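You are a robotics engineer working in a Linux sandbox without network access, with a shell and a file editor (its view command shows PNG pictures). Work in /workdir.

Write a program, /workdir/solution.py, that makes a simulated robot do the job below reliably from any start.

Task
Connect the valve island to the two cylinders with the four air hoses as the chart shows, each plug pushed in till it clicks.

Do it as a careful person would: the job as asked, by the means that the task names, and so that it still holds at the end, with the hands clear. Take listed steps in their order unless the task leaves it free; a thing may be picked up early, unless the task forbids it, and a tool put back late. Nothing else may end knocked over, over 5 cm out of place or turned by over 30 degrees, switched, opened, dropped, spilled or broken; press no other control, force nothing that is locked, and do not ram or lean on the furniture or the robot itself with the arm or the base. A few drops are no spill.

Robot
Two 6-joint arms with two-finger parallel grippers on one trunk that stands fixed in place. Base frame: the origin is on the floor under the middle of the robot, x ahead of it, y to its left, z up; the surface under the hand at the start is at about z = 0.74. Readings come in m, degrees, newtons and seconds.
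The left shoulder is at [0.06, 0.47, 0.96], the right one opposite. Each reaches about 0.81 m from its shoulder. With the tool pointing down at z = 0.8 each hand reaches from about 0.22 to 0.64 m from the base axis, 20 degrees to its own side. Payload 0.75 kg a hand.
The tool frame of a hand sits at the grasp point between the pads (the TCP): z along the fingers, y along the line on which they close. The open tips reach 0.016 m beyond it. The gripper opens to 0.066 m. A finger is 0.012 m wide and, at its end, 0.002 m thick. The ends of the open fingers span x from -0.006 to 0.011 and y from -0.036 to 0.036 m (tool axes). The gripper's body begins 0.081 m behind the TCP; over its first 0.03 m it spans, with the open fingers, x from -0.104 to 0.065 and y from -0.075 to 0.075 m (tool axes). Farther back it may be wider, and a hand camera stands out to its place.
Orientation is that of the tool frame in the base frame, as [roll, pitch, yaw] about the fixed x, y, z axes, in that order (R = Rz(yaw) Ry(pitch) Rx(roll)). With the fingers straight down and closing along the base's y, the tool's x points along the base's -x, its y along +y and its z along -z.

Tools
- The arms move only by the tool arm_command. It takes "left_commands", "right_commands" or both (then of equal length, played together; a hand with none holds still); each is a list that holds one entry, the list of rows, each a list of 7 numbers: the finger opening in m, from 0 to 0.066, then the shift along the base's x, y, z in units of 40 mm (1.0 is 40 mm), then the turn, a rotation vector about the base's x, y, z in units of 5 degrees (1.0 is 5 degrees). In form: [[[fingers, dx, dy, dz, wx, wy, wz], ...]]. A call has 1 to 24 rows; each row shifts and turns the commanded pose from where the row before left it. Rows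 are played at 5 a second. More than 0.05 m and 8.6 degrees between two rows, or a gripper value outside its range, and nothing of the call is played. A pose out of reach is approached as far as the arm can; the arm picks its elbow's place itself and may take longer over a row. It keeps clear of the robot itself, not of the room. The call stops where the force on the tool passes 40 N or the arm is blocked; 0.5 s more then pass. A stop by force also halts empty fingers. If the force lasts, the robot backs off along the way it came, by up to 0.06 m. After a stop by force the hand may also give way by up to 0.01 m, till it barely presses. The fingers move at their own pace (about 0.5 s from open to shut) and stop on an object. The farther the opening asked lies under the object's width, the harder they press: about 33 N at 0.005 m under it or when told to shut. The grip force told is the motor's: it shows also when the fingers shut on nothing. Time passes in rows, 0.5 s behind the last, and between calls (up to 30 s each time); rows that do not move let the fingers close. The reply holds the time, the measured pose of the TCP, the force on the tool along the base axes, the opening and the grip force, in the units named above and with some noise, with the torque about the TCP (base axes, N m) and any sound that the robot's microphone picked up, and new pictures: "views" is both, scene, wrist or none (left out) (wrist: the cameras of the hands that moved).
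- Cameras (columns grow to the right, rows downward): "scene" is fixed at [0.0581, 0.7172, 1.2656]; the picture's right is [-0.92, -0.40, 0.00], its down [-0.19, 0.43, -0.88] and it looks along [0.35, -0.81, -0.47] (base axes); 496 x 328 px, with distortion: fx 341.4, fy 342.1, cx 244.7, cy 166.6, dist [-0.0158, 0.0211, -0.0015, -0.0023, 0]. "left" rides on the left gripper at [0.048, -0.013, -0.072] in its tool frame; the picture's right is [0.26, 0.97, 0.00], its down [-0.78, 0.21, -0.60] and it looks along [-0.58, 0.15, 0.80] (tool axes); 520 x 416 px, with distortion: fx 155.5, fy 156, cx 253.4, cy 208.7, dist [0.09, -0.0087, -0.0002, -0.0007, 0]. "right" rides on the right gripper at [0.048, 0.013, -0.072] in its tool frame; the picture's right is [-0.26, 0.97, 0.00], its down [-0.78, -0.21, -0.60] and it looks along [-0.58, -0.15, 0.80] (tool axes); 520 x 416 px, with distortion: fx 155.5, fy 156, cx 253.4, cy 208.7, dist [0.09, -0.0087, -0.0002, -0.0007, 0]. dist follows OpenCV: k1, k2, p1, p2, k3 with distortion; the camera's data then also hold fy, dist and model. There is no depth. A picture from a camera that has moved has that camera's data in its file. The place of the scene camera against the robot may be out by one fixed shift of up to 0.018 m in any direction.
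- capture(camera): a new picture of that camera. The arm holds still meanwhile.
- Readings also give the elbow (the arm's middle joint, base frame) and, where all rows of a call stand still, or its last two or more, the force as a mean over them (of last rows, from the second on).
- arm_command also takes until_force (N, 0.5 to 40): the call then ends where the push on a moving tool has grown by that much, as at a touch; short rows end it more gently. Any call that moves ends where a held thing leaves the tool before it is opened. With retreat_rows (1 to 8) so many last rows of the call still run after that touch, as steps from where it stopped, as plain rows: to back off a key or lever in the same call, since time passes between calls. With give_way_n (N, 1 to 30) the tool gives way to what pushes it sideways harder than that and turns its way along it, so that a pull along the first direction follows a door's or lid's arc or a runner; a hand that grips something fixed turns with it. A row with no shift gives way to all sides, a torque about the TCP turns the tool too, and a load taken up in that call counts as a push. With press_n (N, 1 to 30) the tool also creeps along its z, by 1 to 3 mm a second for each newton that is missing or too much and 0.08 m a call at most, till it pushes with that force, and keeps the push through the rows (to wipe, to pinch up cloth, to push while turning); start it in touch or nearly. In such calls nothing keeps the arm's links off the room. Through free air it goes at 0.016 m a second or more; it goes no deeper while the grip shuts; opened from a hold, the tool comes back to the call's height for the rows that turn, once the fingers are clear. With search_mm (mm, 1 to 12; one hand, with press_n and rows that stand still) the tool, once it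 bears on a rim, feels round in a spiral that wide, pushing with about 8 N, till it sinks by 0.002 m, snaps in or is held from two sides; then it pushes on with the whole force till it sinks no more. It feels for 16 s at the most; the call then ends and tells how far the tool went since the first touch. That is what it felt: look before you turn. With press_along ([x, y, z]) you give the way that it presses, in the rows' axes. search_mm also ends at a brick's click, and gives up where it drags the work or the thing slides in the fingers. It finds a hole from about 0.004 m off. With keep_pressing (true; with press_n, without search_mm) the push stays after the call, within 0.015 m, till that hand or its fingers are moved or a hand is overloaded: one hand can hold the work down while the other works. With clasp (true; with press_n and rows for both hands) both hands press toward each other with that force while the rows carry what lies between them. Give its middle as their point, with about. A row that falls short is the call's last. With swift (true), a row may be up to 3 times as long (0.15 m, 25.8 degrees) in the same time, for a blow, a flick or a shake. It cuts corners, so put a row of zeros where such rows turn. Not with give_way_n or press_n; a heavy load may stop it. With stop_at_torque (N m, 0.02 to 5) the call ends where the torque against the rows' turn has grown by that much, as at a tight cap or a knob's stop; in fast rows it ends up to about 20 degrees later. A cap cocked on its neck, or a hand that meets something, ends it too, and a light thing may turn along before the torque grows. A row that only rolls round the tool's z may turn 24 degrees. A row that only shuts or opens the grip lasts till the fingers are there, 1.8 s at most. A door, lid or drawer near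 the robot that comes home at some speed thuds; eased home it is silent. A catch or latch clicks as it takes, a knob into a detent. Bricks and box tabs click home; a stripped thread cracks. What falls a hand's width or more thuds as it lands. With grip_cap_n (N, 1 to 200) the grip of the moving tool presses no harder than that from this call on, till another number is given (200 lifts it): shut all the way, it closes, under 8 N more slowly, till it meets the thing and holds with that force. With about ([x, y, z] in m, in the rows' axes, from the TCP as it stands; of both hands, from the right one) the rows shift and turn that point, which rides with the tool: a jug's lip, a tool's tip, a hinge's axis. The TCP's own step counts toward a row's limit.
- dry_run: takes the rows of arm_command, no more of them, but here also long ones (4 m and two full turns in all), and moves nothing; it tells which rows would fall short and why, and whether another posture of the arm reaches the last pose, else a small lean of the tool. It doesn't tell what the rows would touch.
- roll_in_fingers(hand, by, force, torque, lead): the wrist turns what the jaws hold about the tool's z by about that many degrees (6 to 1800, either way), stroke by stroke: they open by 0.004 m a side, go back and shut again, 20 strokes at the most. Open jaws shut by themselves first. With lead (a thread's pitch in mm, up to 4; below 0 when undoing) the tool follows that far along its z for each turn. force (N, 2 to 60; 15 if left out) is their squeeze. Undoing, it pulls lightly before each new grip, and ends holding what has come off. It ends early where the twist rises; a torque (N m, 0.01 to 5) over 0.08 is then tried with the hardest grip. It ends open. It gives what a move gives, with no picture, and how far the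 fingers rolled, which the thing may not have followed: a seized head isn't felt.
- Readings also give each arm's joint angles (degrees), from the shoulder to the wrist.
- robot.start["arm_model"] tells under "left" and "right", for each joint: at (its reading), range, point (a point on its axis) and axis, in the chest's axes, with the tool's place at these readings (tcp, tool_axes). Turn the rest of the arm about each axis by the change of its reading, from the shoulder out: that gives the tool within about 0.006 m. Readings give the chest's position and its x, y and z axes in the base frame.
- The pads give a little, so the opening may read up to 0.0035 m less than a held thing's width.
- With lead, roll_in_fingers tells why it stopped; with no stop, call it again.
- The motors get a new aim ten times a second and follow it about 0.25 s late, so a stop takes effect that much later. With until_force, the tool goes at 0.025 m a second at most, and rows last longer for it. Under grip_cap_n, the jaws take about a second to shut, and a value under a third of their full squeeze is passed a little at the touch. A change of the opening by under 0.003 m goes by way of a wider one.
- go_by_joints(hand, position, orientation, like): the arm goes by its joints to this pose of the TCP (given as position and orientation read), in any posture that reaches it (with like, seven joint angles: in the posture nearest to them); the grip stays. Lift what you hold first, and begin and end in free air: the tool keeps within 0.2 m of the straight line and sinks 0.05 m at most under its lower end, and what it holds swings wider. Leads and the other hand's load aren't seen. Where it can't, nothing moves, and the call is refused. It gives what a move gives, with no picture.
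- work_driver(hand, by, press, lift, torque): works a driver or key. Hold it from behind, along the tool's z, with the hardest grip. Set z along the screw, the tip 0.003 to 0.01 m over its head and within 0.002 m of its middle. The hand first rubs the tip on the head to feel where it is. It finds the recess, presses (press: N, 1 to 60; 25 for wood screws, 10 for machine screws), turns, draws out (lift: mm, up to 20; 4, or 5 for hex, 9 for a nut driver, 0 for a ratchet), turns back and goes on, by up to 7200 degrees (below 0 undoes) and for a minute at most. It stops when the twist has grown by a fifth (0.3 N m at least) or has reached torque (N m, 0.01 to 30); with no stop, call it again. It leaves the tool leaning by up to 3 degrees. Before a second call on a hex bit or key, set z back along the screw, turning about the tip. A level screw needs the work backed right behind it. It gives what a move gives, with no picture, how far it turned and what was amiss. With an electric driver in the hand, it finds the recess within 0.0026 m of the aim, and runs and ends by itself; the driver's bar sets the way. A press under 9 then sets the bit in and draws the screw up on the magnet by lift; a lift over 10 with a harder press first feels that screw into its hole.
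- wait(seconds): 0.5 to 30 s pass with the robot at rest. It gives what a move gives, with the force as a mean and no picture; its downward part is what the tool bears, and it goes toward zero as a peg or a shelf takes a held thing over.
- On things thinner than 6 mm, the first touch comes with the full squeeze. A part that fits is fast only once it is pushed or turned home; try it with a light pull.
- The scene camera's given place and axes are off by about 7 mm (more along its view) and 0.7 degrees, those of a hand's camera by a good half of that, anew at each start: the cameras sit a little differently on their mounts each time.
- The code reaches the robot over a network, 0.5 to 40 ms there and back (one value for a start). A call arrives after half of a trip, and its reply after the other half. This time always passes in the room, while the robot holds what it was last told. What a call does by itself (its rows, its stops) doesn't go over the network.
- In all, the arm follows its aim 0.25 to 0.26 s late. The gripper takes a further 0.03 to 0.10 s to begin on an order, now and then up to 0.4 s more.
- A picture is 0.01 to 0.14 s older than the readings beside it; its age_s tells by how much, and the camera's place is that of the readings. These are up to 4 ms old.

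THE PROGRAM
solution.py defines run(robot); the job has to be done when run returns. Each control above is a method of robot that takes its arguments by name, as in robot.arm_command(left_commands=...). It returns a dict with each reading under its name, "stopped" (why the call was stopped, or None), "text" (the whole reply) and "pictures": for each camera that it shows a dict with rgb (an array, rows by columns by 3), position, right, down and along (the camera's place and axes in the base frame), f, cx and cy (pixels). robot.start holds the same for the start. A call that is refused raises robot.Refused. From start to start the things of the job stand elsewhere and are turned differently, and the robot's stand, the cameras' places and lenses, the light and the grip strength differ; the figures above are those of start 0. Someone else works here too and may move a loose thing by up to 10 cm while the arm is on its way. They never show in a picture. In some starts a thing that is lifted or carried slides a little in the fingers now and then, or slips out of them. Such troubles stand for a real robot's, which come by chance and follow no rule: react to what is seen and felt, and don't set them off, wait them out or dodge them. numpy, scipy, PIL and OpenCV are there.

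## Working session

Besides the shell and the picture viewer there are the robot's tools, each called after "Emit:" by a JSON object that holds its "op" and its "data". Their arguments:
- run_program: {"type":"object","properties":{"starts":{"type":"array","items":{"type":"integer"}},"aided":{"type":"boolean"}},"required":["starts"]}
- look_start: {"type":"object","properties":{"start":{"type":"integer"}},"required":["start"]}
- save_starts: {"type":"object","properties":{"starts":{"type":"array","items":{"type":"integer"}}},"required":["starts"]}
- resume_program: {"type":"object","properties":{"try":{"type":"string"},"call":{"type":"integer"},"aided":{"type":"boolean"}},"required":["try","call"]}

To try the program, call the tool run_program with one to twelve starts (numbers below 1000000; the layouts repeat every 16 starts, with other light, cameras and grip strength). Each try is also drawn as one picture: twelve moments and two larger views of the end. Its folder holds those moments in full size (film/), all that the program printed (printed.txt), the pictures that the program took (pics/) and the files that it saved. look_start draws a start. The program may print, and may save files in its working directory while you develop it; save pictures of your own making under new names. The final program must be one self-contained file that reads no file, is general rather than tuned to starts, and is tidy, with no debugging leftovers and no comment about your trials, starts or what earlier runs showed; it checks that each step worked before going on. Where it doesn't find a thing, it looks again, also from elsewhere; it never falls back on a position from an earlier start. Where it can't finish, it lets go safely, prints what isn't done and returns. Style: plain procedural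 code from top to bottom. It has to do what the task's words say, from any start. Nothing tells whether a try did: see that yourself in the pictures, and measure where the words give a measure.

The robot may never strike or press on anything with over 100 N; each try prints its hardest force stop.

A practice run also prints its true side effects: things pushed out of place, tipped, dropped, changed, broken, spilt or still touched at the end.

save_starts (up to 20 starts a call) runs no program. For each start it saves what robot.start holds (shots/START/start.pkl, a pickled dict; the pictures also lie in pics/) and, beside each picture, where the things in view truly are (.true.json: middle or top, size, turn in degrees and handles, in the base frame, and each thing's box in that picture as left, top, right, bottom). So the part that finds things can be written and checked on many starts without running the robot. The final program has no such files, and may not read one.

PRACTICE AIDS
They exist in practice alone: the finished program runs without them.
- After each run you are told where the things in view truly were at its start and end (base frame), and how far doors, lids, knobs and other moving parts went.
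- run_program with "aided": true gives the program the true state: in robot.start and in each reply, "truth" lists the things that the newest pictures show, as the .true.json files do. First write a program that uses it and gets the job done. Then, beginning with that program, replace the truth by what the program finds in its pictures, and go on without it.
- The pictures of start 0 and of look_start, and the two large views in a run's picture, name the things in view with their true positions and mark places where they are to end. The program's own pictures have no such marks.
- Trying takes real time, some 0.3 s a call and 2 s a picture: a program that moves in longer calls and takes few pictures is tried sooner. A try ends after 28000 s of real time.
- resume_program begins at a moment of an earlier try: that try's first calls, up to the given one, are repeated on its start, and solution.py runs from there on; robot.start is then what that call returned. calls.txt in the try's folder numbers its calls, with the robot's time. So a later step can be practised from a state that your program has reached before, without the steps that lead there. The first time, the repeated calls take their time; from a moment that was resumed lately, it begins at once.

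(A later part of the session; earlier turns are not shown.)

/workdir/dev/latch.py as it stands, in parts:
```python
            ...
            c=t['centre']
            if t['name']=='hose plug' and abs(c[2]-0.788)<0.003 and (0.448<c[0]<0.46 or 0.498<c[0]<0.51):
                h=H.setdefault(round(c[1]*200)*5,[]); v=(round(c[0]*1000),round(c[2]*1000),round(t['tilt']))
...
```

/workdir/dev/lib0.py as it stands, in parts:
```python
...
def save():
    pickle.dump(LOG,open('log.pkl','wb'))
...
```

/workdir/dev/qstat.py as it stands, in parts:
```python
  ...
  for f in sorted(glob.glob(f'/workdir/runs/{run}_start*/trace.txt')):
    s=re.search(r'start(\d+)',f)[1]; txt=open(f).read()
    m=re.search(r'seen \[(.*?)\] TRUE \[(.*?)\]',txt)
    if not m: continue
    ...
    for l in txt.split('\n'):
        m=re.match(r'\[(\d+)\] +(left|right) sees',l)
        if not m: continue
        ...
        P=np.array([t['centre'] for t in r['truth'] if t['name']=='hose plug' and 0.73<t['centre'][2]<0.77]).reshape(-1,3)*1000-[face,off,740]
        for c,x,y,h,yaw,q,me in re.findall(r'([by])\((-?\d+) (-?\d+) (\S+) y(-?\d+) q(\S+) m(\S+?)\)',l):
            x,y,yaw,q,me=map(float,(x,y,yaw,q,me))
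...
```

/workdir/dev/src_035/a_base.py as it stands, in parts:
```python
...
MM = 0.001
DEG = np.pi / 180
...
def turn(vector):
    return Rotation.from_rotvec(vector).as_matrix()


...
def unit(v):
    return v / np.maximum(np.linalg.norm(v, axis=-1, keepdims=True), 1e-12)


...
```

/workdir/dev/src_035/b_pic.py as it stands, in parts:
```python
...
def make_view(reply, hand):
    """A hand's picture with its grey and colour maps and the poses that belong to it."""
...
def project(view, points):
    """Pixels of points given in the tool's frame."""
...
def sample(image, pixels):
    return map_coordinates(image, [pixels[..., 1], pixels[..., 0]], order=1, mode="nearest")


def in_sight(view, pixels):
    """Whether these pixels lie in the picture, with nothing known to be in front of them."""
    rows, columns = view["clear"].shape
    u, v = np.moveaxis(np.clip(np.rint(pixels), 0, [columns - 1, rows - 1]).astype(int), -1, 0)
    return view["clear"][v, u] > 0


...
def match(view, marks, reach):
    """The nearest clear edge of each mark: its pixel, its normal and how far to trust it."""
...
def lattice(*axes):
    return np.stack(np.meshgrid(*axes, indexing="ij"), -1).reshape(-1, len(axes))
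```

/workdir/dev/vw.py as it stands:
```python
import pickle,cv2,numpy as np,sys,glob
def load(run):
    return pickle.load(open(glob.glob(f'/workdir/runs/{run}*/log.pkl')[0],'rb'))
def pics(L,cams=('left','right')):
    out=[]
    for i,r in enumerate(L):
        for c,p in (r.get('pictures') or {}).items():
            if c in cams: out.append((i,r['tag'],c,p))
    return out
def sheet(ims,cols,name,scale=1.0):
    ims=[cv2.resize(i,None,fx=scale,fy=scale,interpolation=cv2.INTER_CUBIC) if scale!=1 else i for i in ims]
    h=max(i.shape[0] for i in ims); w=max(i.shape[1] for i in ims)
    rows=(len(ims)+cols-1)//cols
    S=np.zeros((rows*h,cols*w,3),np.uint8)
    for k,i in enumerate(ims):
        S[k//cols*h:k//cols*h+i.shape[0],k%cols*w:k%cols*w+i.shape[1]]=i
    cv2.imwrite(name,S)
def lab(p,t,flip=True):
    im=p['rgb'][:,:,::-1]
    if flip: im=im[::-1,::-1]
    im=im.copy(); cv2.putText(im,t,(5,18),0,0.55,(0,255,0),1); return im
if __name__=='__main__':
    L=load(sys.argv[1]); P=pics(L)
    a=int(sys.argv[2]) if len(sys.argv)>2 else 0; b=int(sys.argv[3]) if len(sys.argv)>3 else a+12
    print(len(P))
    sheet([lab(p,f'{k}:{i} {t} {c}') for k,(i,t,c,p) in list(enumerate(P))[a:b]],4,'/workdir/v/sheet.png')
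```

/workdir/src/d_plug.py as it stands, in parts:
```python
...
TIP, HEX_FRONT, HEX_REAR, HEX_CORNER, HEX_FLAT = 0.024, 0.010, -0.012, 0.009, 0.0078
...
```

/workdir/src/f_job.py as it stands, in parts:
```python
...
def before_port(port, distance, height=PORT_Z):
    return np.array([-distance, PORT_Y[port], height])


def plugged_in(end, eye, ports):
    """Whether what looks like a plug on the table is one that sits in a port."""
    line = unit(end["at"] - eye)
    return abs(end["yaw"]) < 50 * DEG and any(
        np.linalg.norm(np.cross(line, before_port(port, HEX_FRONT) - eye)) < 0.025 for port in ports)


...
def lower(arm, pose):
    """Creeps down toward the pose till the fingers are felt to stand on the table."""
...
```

```bash
cd /workdir; python - <<'E'
import pickle,numpy as np,cv2
L=pickle.load(open('runs/036_start262/log.pkl','rb'))
ims=[]
for i in (436,545,547,548,554,561,571,588):
    r=L[i]; p=(r.get('pictures') or {}).get('left')
    if p is None: print(i,'none'); continue
    im=np.ascontiguousarray(np.asarray(p['rgb'])[:,:,::-1]); cv2.putText(im,str(i),(5,15),0,0.5,(0,255,255)); ims.append(im)
ims=ims[:6]+[ims[0]*0]*(6-len(ims))
cv2.imwrite('v/a.png',np.vstack([np.hstack(ims[:3]),np.hstack(ims[3:6])]))
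E
grep "^\[5[4-7]" runs/036_start262/trace.txt | cut -c1-200
```

```text
436 none
561 none
[56]   rig [-0.8 -0.4 -0.7] [-0.9 -0.7 -0.3] edge 0.996 ring 0.98 all 221
[57]       left sees b(-153 217 8.2 y91 q2.6 m0.8) y(-113 171 8.4 y85 q2.7 m0.8)
[57] left take yellow [-113.7  171.8    8.4] 85.6 lean 0 room [30. 30.] berth -0.11 0.172
[544]       right sees y(10 -325 11.9 y-2 q2.2 m0.4)
[545]       left sees b(-128 61 7.8 y58 q1.5 m0.2) b(-163 22 7.7 y-128 q1.4 m0.4)
[546]       left sees
[547]       left sees b(14 169 7.7 y1 q2.2 m0.4) b(-154 9 7.7 y38 q1.7 m0.3) b(-29 178 7.8 y159 q1.7 m0.2) b(-125 68 7.8 y66 q1.5 m0.2) b(-191 -1 9.4 y85 q1.4 m0.3) y(88 115 10.1 y62 q2.0 m0.5) y(70 9
[548]       left sees b(-5 36 7.8 y0 q2.3 m0.4) b(-20 148 7.7 y-85 q2.0 m0.3) b(-137 61 7.8 y56 q1.3 m0.2) b(-60 33 7.8 y-173 q1.1 m0.2) y(-35 2 8.0 y138 q2.0 m0.2) y(-144 31 10.3 y-127 q1.0 m0.2)
[549]       left sees b(0 188 11.5 y0 q2.5 m0.7) b(-1 59 11.2 y5 q1.6 m0.4) b(-170 -18 7.8 y-94 q1.6 m0.3) b(-155 3 7.9 y-27 q1.3 m0.2) y(103 90 7.7 y-22 q1.9 m0.5) y(89 126 8.0 y63 q1.6 m0.2) y(-165 
[550]       left sees b(9 188 11.8 y0 q2.3 m0.5) b(-7 43 7.6 y-100 q2.1 m0.5) b(-43 55 7.7 y-175 q1.6 m0.2) b(-167 -12 10.7 y-87 q1.6 m0.5) y(-16 21 8.1 y149 q2.0 m0.4) y(111 92 7.6 y-23 q1.9 m0.5) y(
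[551]       left sees b(-25 160 8.0 y103 q1.9 m0.3)
[552]       left sees y(-153 142 7.8 y114 q1.3 m0.3)
[553]   rig [ 3.7  1.  -0.2] [-0.6 -1.  -0.2] edge 0.976 ring 0.986 all 125
[554]       left sees b(-17 96 7.7 y-132 q2.1 m0.2) b(-3 142 7.7 y99 q1.7 m0.4) b(0 6 7.8 y83 q1.6 m0.3) b(-163 -16 7.8 y-69 q1.4 m0.3) b(-28 128 7.7 y130 q1.3 m0.1) b(-10 -34 10.0 y-84 q1.0 m0.1) b(-
[554] FAILED a plug was no longer where it had been seen
[561]       right sees b(-224 -141 10.8 y175 q1.0 m0.0) y(12 -324 11.7 y0 q2.1 m0.4)
[562]       left sees b(-124 57 7.7 y43 q1.4 m0.2) b(-162 23 7.8 y-129 q1.4 m0.3)
[563]       left sees b(-12 155 10.9 y-98 q2.2 m0.5) b(-168 -12 9.9 y-86 q1.6 m0.5) b(-124 66 7.8 y58 q1.5 m0.3) b(-181 -10 7.8 y70 q1.5 m0.5) y(88 118 8.0 y81 q2.0 m0.5) y(68 99 7.9 y126 q1.7 m0.3) y
[564]       left sees b(-5 36 7.8 y0 q2.2 m0.4) b(-12 182 11.0 y53 q2.0 m0.4) b(-141 64 7.7 y76 q1.4 m0.1) b(-59 33 7.8 y-173 q1.1 m0.2) y(-3 -10 7.5 y1 q2.0 m0.2) y(-39 11 7.7 y116 q1.3 m0.1)
[565]       left sees b(5 187 7.7 y0 q2.3 m0.6) b(-167 -16 7.8 y-86 q1.6 m0.4) y(-166 -15 7.6 y86 q1.8 m0.3) y(104 89 7.7 y-19 q1.7 m0.5) y(89 125 7.9 y62 q1.6 m0.3) y(-162 -32 7.8 y72 q1.3 m0.3) y(-1
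[566]       left sees b(18 189 7.6 y-3 q2.3 m0.5) b(-10 78 11.0 y95 q2.2 m0.6) b(-25 183 11.1 y-161 q1.8 m0.3) b(-167 -14 9.8 y-84 q1.7 m0.5) b(-43 54 7.8 y-171 q1.6 m0.1) y(17 11 7.7 y-3 q2.1 m0.6) y
[567]       left sees b(-19 168 10.8 y75 q2.0 m0.4)
[568]       left sees y(-134 109 7.7 y-52 q1.1 m0.2)
[569]       left sees
[570]   rig [ 3.6  0.9 -0.2] [-0.6 -1.1 -0.2] edge 0.976 ring 0.989 all 126
[571]       left sees b(-159 -15 10.1 y-67 q1.7 m0.3) y(-17 78 7.7 y-174 q1.7 m0.3) y(-164 -16 10.1 y98 q1.4 m0.4) y(-140 -30 10.5 y-33 q1.1 m0.0) y(-188 -20 7.8 y-172 q1.1 m0.0)
[571] FAILED a plug was no longer where it had been seen
[574] SHORT 3
```

View /workdir/v/a.png

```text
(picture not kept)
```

```bash
cd /workdir; ls src; grep -n "" runs/036_start262/calls.txt | sed -n '1,4p;615,632p' | cut -c1-150; wc -l runs/036_start262/calls.txt runs/026_start31/calls.txt runs/020_start0/calls.txt; cat dev/T.py; grep -n "RESULT\|FAILED" runs/026_start31/trace.txt runs/026_start28/trace.txt runs/020_start0/trace.txt | cut -c1-120
```

```text
a_base.py
b_pic.py
c_see.py
d_plug.py
e_arm.py
f_job.py
1:1 2.0 s arm_command
2:2 5.1 s arm_command
3:3 6.0 s dry_run
4:4 6.0 s dry_run
615:615 895.7 s arm_command
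616:616 896.6 s arm_command
617:617 897.5 s arm_command
618:618 898.4 s arm_command
619:619 899.3 s arm_command
620:620 900.3 s arm_command
621:621 901.6 s arm_command
622:622 902.7 s arm_command
623:623 904.0 s arm_command
624:624 905.1 s arm_command
625:625 906.5 s arm_command
626:626 907.6 s arm_command
627:627 909.1 s arm_command
628:628 910.8 s arm_command
629:629 912.3 s arm_command
630:630 913.6 s arm_command
631:631 915.2 s arm_command
632:632 915.2 s capture
  748 runs/036_start262/calls.txt
  543 runs/026_start31/calls.txt
  338 runs/020_start0/calls.txt
 1629 total
import sys,glob,pickle,os
sys.path.insert(0,'/workdir/dev')
from vw import sheet
for f in sorted(glob.glob('/workdir/src/[a-z]_*.py')): exec(compile(''.join(l if not l.rstrip().endswith('#DBG') else '\n' for l in open(f)),f,'exec'))
np.set_printoptions(precision=2,suppress=True,linewidth=200)
def log(run,s=None):
    g=sorted(glob.glob(f'/workdir/runs/{run}_start{"*" if s is None else s}/log.pkl'))[0]; return pickle.load(open(g,'rb'))
def survey(s): return log('01[45]',s)
def show(view,marks=None,sup=None,box=None,s=2,g=0.7,text='',pts=None):
    im=view['lens']['rgb'][::-1,::-1,::-1]; H,W=im.shape[:2]
    x0,y0,x1,y1=box or (0,0,W,H)
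    im=(255*(im[y0:y1,x0:x1]/255.)**g).astype(np.uint8)
    im=cv2.resize(im,None,fx=s,fy=s,interpolation=cv2.INTER_CUBIC)
    def P(p): return (int(round(((W-1-p[0]-x0+.5)*s-.5)*16)),int(round(((H-1-p[1]-y0+.5)*s-.5)*16)))
    if marks is not None:
        for i,p in enumerate(project(view,marks[:,:3])):
            c=(0,255,0) if sup is None else (255,0,255) if np.isnan(sup[i]) else (0,int(255*min(1,sup[i]*1.5)),int(255*(1-sup[i])))
            cv2.circle(im,P(p),16 if s<3 else 20,c,-1,cv2.LINE_AA,4)
    if pts is not None:
        for p in pts: cv2.circle(im,P(p),64,(0,0,255),1,cv2.LINE_AA,4)
    cv2.putText(im,text,(4,14),0,.45,(0,255,255),1); return im
def marked(L,tags=None,lo=0,hi=9999):
    for i,r in enumerate(L):
        for m in r.get('marks',[]):
            if (tags is None or m['tag'] in tags) and lo<=i<=hi:
                v=make_view(r,m['hand']); v['eye']=m['eye']; hide_fingers(v); yield i,m,v
def draw(i,m,v,box=None,s=1,bare=False):
    if 'marks' in m: mk,su=m['marks'],m['support']
    elif 'support' in m: mk,su=seen_from(RIG_MARKS,*m['pose']),m['support']
    else: mk=su=None
    return show(v,None if bare else mk,su,box=box,s=s,text=f"{i} {m['tag']} {m['hand']}")

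class FakeRobot: pass
def fake(L,i=0):
    r=FakeRobot(); r.start=L[0]; c=new_cell(r); c['reply']=L[i]; return c
runs/026_start31/trace.txt:54:[60] RESULT 1B
runs/026_start31/trace.txt:103:[127] FAILED the plug sat badly in the fingers
runs/026_start31/trace.txt:144:[179] RESULT 2A
runs/026_start31/trace.txt:186:[232] FAILED the port 2B was not made out
runs/026_start31/trace.txt:243:[308] RESULT 2B
runs/026_start31/trace.txt:290:[366] RESULT 1A
runs/026_start31/trace.txt:322:[402] RESULT GATE OUT
runs/026_start31/trace.txt:351:[435] RESULT PUSHER OUT
runs/026_start31/trace.txt:359:[446] FAILED the yellow plug for PUSHER IN was not found
runs/026_start31/trace.txt:367:[457] FAILED the yellow plug for PUSHER IN was not found
runs/026_start31/trace.txt:375:[468] FAILED the yellow plug for PUSHER IN was not found
runs/026_start31/trace.txt:383:[479] FAILED the yellow plug for PUSHER IN was not found
runs/026_start31/trace.txt:391:[490] FAILED the yellow plug for PUSHER IN was not found
runs/026_start28/trace.txt:36:[43] FAILED the plug sat badly in the fingers
runs/026_start28/trace.txt:75:[93] RESULT 1B
runs/026_start28/trace.txt:163:[193] FAILED the plug sat badly in the fingers
runs/026_start28/trace.txt:206:[256] FAILED the plug slipped out of the fingers
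runs/026_start28/trace.txt:248:[306] RESULT 2A
runs/026_start28/trace.txt:258:[319] FAILED a plug was no longer where it had been seen
runs/026_start28/trace.txt:267:[331] FAILED a plug was no longer where it had been seen
runs/026_start28/trace.txt:275:[342] FAILED no yellow plug was found
runs/026_start28/trace.txt:283:[353] FAILED no yellow plug was found
runs/020_start0/trace.txt:28:[41] RESULT 1B
runs/020_start0/trace.txt:65:[108] RESULT 2A
runs/020_start0/trace.txt:81:[139] FAILED a plug was no longer where it had been seen
runs/020_start0/trace.txt:112:[182] FAILED a plug was no longer where it had been seen
runs/020_start0/trace.txt:143:[231] FAILED the other end of a yellow hose was not found
runs/020_start0/trace.txt:176:[276] FAILED the other end of a yellow hose was not found
```

```bash
cd /workdir; python - <<'E'
import pickle,numpy as np,cv2,glob
ims=[]
for s in range(112,128):
    st=pickle.load(open(f'shots/{s}/start.pkl','rb')); p=st['pictures']['scene']
    R=np.array([p['right'],p['down'],p['along']]); K=np.array([[p['f'],0,p['cx']],[0,p['fy'],p['cy']],[0,0,1.]])
    im=np.ascontiguousarray(np.asarray(p['rgb'])[:,:,::-1])
    P=np.c_[np.full(12,0.195),np.linspace(-0.5,0.5,12),np.full(12,0.74)]
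    uv,_=cv2.projectPoints((P-p['position'])@R.T,np.zeros(3),np.zeros(3),K,np.array(p['dist'],float))
    for q in uv[:,0]: cv2.circle(im,(int(q[0]),int(q[1])),1,(0,0,255),-1)
    im=im[90:,190:380]; cv2.putText(im,str(s%16),(3,12),0,.45,(0,255,255)); ims.append(im)
cv2.imwrite('v/a.png',np.vstack([np.hstack(ims[:8]),np.hstack(ims[8:])]))
E
```

```text
(no output)
```

View /workdir/v/a.png

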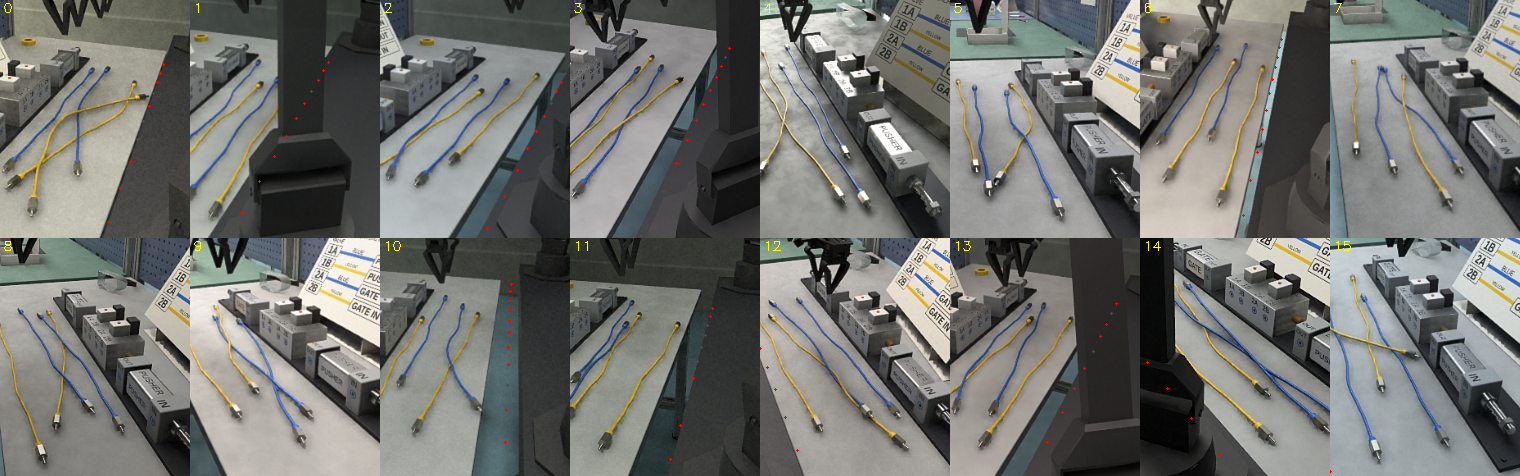

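```bash
cd /workdir; python - <<'E'
import pickle,numpy as np,cv2,glob,json
FAR={2,3,9,10,11,13,5,7}
ims=[]
import re
face={}
for f in glob.glob('runs/0[23]*_start*/trace.txt'):
    m=re.search(r'seen \[(.*?)\] TRUE \[(.*?)\]',open(f).read())
    if m: face.setdefault(int(re.search(r'start(\d+)',f)[1])%16,set()).add(0.465 if float(m[2].split()[0])<485 else 0.515)
print(sorted(face.items()))
for s in range(128,144):
    st=pickle.load(open(f'shots/{s}/start.pkl','rb')); p=st['pictures']['scene']
    R=np.array([p['right'],p['down'],p['along']]); K=np.array([[p['f'],0,p['cx']],[0,p['fy'],p['cy']],[0,0,1.]])
    im=np.ascontiguousarray(np.asarray(p['rgb'])[:,:,::-1])
    P=np.c_[np.full(12,min(face.get(s%16,{0.465}))-0.27),np.linspace(-0.5,0.5,12),np.full(12,0.74)]
    uv,_=cv2.projectPoints((P-p['position'])@R.T,np.zeros(3),np.zeros(3),K,np.array(p['dist'],float))
    for q in uv[:,0]: cv2.circle(im,(int(q[0]),int(q[1])),1,(0,0,255),-1)
    c=int(np.clip(uv[:,0,0].mean()-95,0,im.shape[1]-190))
    im=im[-238:,c:c+190].copy(); cv2.putText(im,str(s%16),(3,12),0,.45,(0,255,255)); ims.append(im)
cv2.imwrite('v/a.png',np.vstack([np.hstack(ims[:8]),np.hstack(ims[8:])]))
E
```

```text
[(0, {0.465}), (1, {0.465}), (2, {0.515}), (3, {0.515}), (4, {0.465}), (5, {0.515}), (6, {0.465}), (7, {0.515}), (8, {0.465}), (9, {0.515}), (10, {0.515}), (11, {0.515}), (12, {0.465}), (13, {0.515}), (14, {0.465}), (15, {0.465})]
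```

View /workdir/v/a.png

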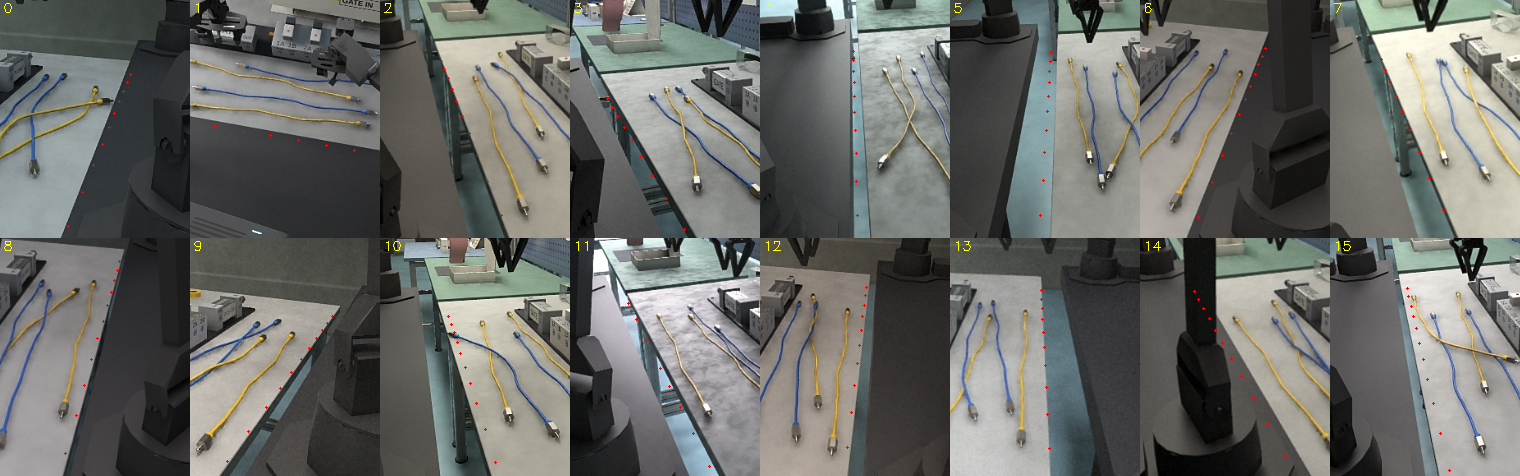

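```bash
cd /workdir/dev; cat > t80.py <<'E'
from T import *
import re
rows=[];floor=[]
for f in sorted(glob.glob('/workdir/runs/03[56]_start*/trace.txt')):
    s=re.search(r'start(\d+)',f)[1]; txt=open(f).read()
    m=re.search(r'seen \[(.*?)\] TRUE \[(.*?)\]',txt)
    t=np.array(m[2].split(),float); face=465 if t[0]<485 else 515; off=round(t[1]/50)*50
    L=pickle.load(open(f.replace('trace.txt','log.pkl'),'rb')); filled=[]; fl=[];hb=[]
    for l in txt.split('\n'):
        if 'RESULT' in l: filled.append(l.split('RESULT ')[1])
        m=re.match(r'\[(\d+)\] +(left|right) sees',l)
        if not m: continue
        r=L[int(m[1])]; hand=m[2]
        mk=[k for k in r['marks'] if k['tag']=='ends' and k['hand']==hand]
        if not r.get('truth') or not mk: continue
        place,axes=mk[0]['now']; eye=place+axes@mk[0]['eye']
        if place[2]>0.15 and place[0]<-0.16 and len(fl)<6:
            v=make_view(r,hand); v['eye']=mk[0]['eye']
            g=lattice(np.arange(-0.33,-0.285,0.003),np.arange(-0.2,0.2,0.005)+place[1],[0]); px=project(v,(g-place)@axes); ok=in_sight(v,px)
            if ok.sum()>50:
                fl.append([np.percentile(sample(v['blue'],px[ok]),97),np.percentile(-sample(v['yellow'],px[ok]),97)])
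                b=(v['blue'][:170]>0.14)&(-v['yellow'][:170]>0.11)
                if b.sum()>50: hb.append([np.percentile(v['blue'][:170][b],70),np.percentile(-v['yellow'][:170][b],70)])
        P=np.array([t['centre'] for t in r['truth'] if t['name']=='hose plug' and 0.73<t['centre'][2]<0.77]).reshape(-1,3)*1000-[face,off,740]
        for c,x,y,h,yaw,q,me in re.findall(r'([by])\((-?\d+) (-?\d+) (\S+) y(-?\d+) q(\S+) m(\S+?)\)',l):
            x,y,h,yaw,q,me=map(float,(x,y,h,yaw,q,me)); at=np.array([x,y,h])*MM; yw=yaw*DEG
            if q<=(1.7 if me>0.2 else 1.95) or at[0]+max(TIP*np.cos(yw),0)>=0: continue
            d=np.linalg.norm(P[:,:2]-[x,y],axis=1).min() if len(P) else 999
            line=unit(at-0.016*turn(yw*Z)[:,0]-eye)
            dist=min([1]+[np.linalg.norm(np.cross(line,before_port(p,0.026)-eye)) for p in filled])
            rows.append((int(s),int(m[1]),x,y,yaw,q,d,dist*1000,plugged_in({'at':at,'yaw':yw},eye,filled)))
    if fl: print(s,'floor',np.max(fl,0),'hose',np.min(hb,0) if hb else '')
    del L
R=np.array(rows); np.save('/workdir/dev/t80.npy',R)
true=R[:,6]<30
for lo,hi in ((0,12),(12,18),(18,25),(25,32),(32,40)):
    k=(R[:,7]>=lo)&(R[:,7]<hi)
    cross=np.abs(np.cos(R[:,4]*DEG))<0.64
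    print(lo,hi,'true cross/along',(k&true&cross).sum(),(k&true&~cross).sum(),'false cross/along',(k&~true&cross).sum(),(k&~true&~cross).sum(),'false not caught before',(k&~true&(R[:,8]==0)).sum())
print('false elsewhere q>2.05',R[~true&(R[:,7]>=25)&(R[:,5]>2.05)&(R[:,6]>60)][:,:8].round().astype(int).tolist())
E
python t80.py
```

```text
111 floor [0.08 0.05] hose [0.19 0.16]
118 floor [0.09 0.05] hose [0.31 0.26]
147 floor [0.09 0.06] hose [0.23 0.19]
173 floor [0.09 0.06] hose [0.18 0.16]
175 floor [0.09 0.06] hose [0.18 0.16]
191 floor [0.06 0.04] hose [0.29 0.25]
58 floor [0.09 0.06] hose [0.23 0.19]
226 floor [0.09 0.06] hose [0.26 0.22]
253 floor [0.08 0.05] hose [0.27 0.22]
262 floor [0.09 0.06] hose [0.28 0.23]
271 floor [0.08 0.05] hose [0.33 0.27]
298 floor [0.08 0.05] hose [0.26 0.21]
303 floor [0.08 0.05] hose [0.31 0.26]
0 12 true cross/along 0 0 false cross/along 25 10 false not caught before 35
12 18 true cross/along 0 0 false cross/along 2 2 false not caught before 4
18 25 true cross/along 0 0 false cross/along 2 2 false not caught before 3
25 32 true cross/along 0 0 false cross/along 2 4 false not caught before 6
32 40 true cross/along 0 0 false cross/along 0 0 false not caught before 0
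false elsewhere q>2.05 [[262, 639, -169, -15, 94, 2, 999, 147]]
```

```bash
cd /workdir; python - <<'E'
import pickle,numpy as np,cv2,re,glob
L=pickle.load(open('runs/036_start298/log.pkl','rb'))
ims=[np.asarray(L[i]['pictures'][h]['rgb'])[::-1,::-1,::-1][130:416] for i in (1,3) for h in ('left','right')]
cv2.imwrite('v/a.png',cv2.resize(np.vstack([np.hstack(ims[:2]),np.hstack(ims[2:])]),None,fx=1.4,fy=1.4,interpolation=cv2.INTER_CUBIC))
# endings of lower()
rows=[]
for f in glob.glob('runs/0[23][569]_start*/trace.txt'):
    if f<'runs/029': continue
    t=open(f).read().split('\n'); seq=[]
    for l in t+['']:
        m=re.search(r'lower \[(.*?)\] F\[(.*?)\]',l)
        if m: seq.append((float(m[1].split()[2]),int(m[2].split()[2]))); continue
        if seq:
            if seq[-1][1]<=12 : rows.append((seq[-1][1],f[5:-10],l[:5],'down' in l,seq[-4:]))
            seq=[]
rows.sort()
print(len(rows))
for r in rows: 
    if r[0]<=9: print(*r)
E
grep -h " eye " runs/03[56]_start*/trace.txt | awk '{print $(NF-1),$NF}' | sort -k2 -n | awk '{printf "%s/%s ",$1,$2}'
```

```text
60
1 036_start298 [141] True [(16.1, -2), (14.2, 0), (12.7, 1)]
1 036_start298 [193] True [(15.1, -2), (13.6, 0), (11.9, 1)]
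2 036_start298 [344] True [(16.1, -2), (15.5, 2), (14.4, 2)]
3 029_start76 [99]  True [(15.4, -1), (15.2, 0), (13.9, 3)]
8 035_start175 [35]  False [(-2.2, 8)]
8 036_start217 [140] True [(7.9, 3), (6.3, 4), (5.1, 6), (4.5, 8)]
8 036_start226 [162] True [(4.5, 2), (2.0, 3), (1.1, 2), (0.3, 8)]
9 029_start78 [387] True [(-0.6, 9)]
9 035_start191 [270] False [(3.6, 3), (0.4, 4), (0.2, 6), (-0.4, 9)]
9 035_start199 [152] True [(3.8, 2), (1.5, 2), (0.5, 5), (0.4, 9)]
9 036_start217 [75]  True [(4.8, 2), (2.0, 4), (1.5, 5), (1.1, 9)]
0.949/0.0937 0.924/0.148 0.968/0.168 0.932/0.188 0.973/0.194 0.94/0.201 0.956/0.233 0.952/0.276 0.956/0.312 0.783/0.322 0.782/0.341 0.777/0.4 0.812/0.479 0.963/0.701 0.966/0.709 0.968/0.823 0.965/0.842 0.984/0.853 0.954/0.963 0.976/0.969 0.954/0.999 0.969/1.02 0.992/1.02 0.911/1.06 0.977/1.17 0.94/1.2 0.993/1.26 0.971/1.33 0.995/1.5 0.993/1.6 0.995/1.66 0.992/1.8 0.992/1.84 0.983/1.97 0.987/2.4 0.981/2.43 0.991/2.69 0.993/2.83 0.994/2.89 0.994/2.99 0.929/3.02 0.994/3.04 0.998/3.27 0.995/3.38 0.995/3.4 0.994/3.54 0.975/3.59 0.996/3.61 0.995/3.83 0.997/3.84 0.995/4.12 0.997/4.17 0.997/4.25 0.996/4.3 0.994/4.32 0.992/4.33 0.993/4.4 0.993/4.48 0.997/4.49 0.988/4.62 0.993/4.64 0.995/4.91 0.996/5.13 0.996/5.36 0.995/5.39 0.993/5.42 0.997/5.43 0.996/5.48 0.995/5.6 0.995/5.6 0.995/5.63 0.993/5.72 
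```

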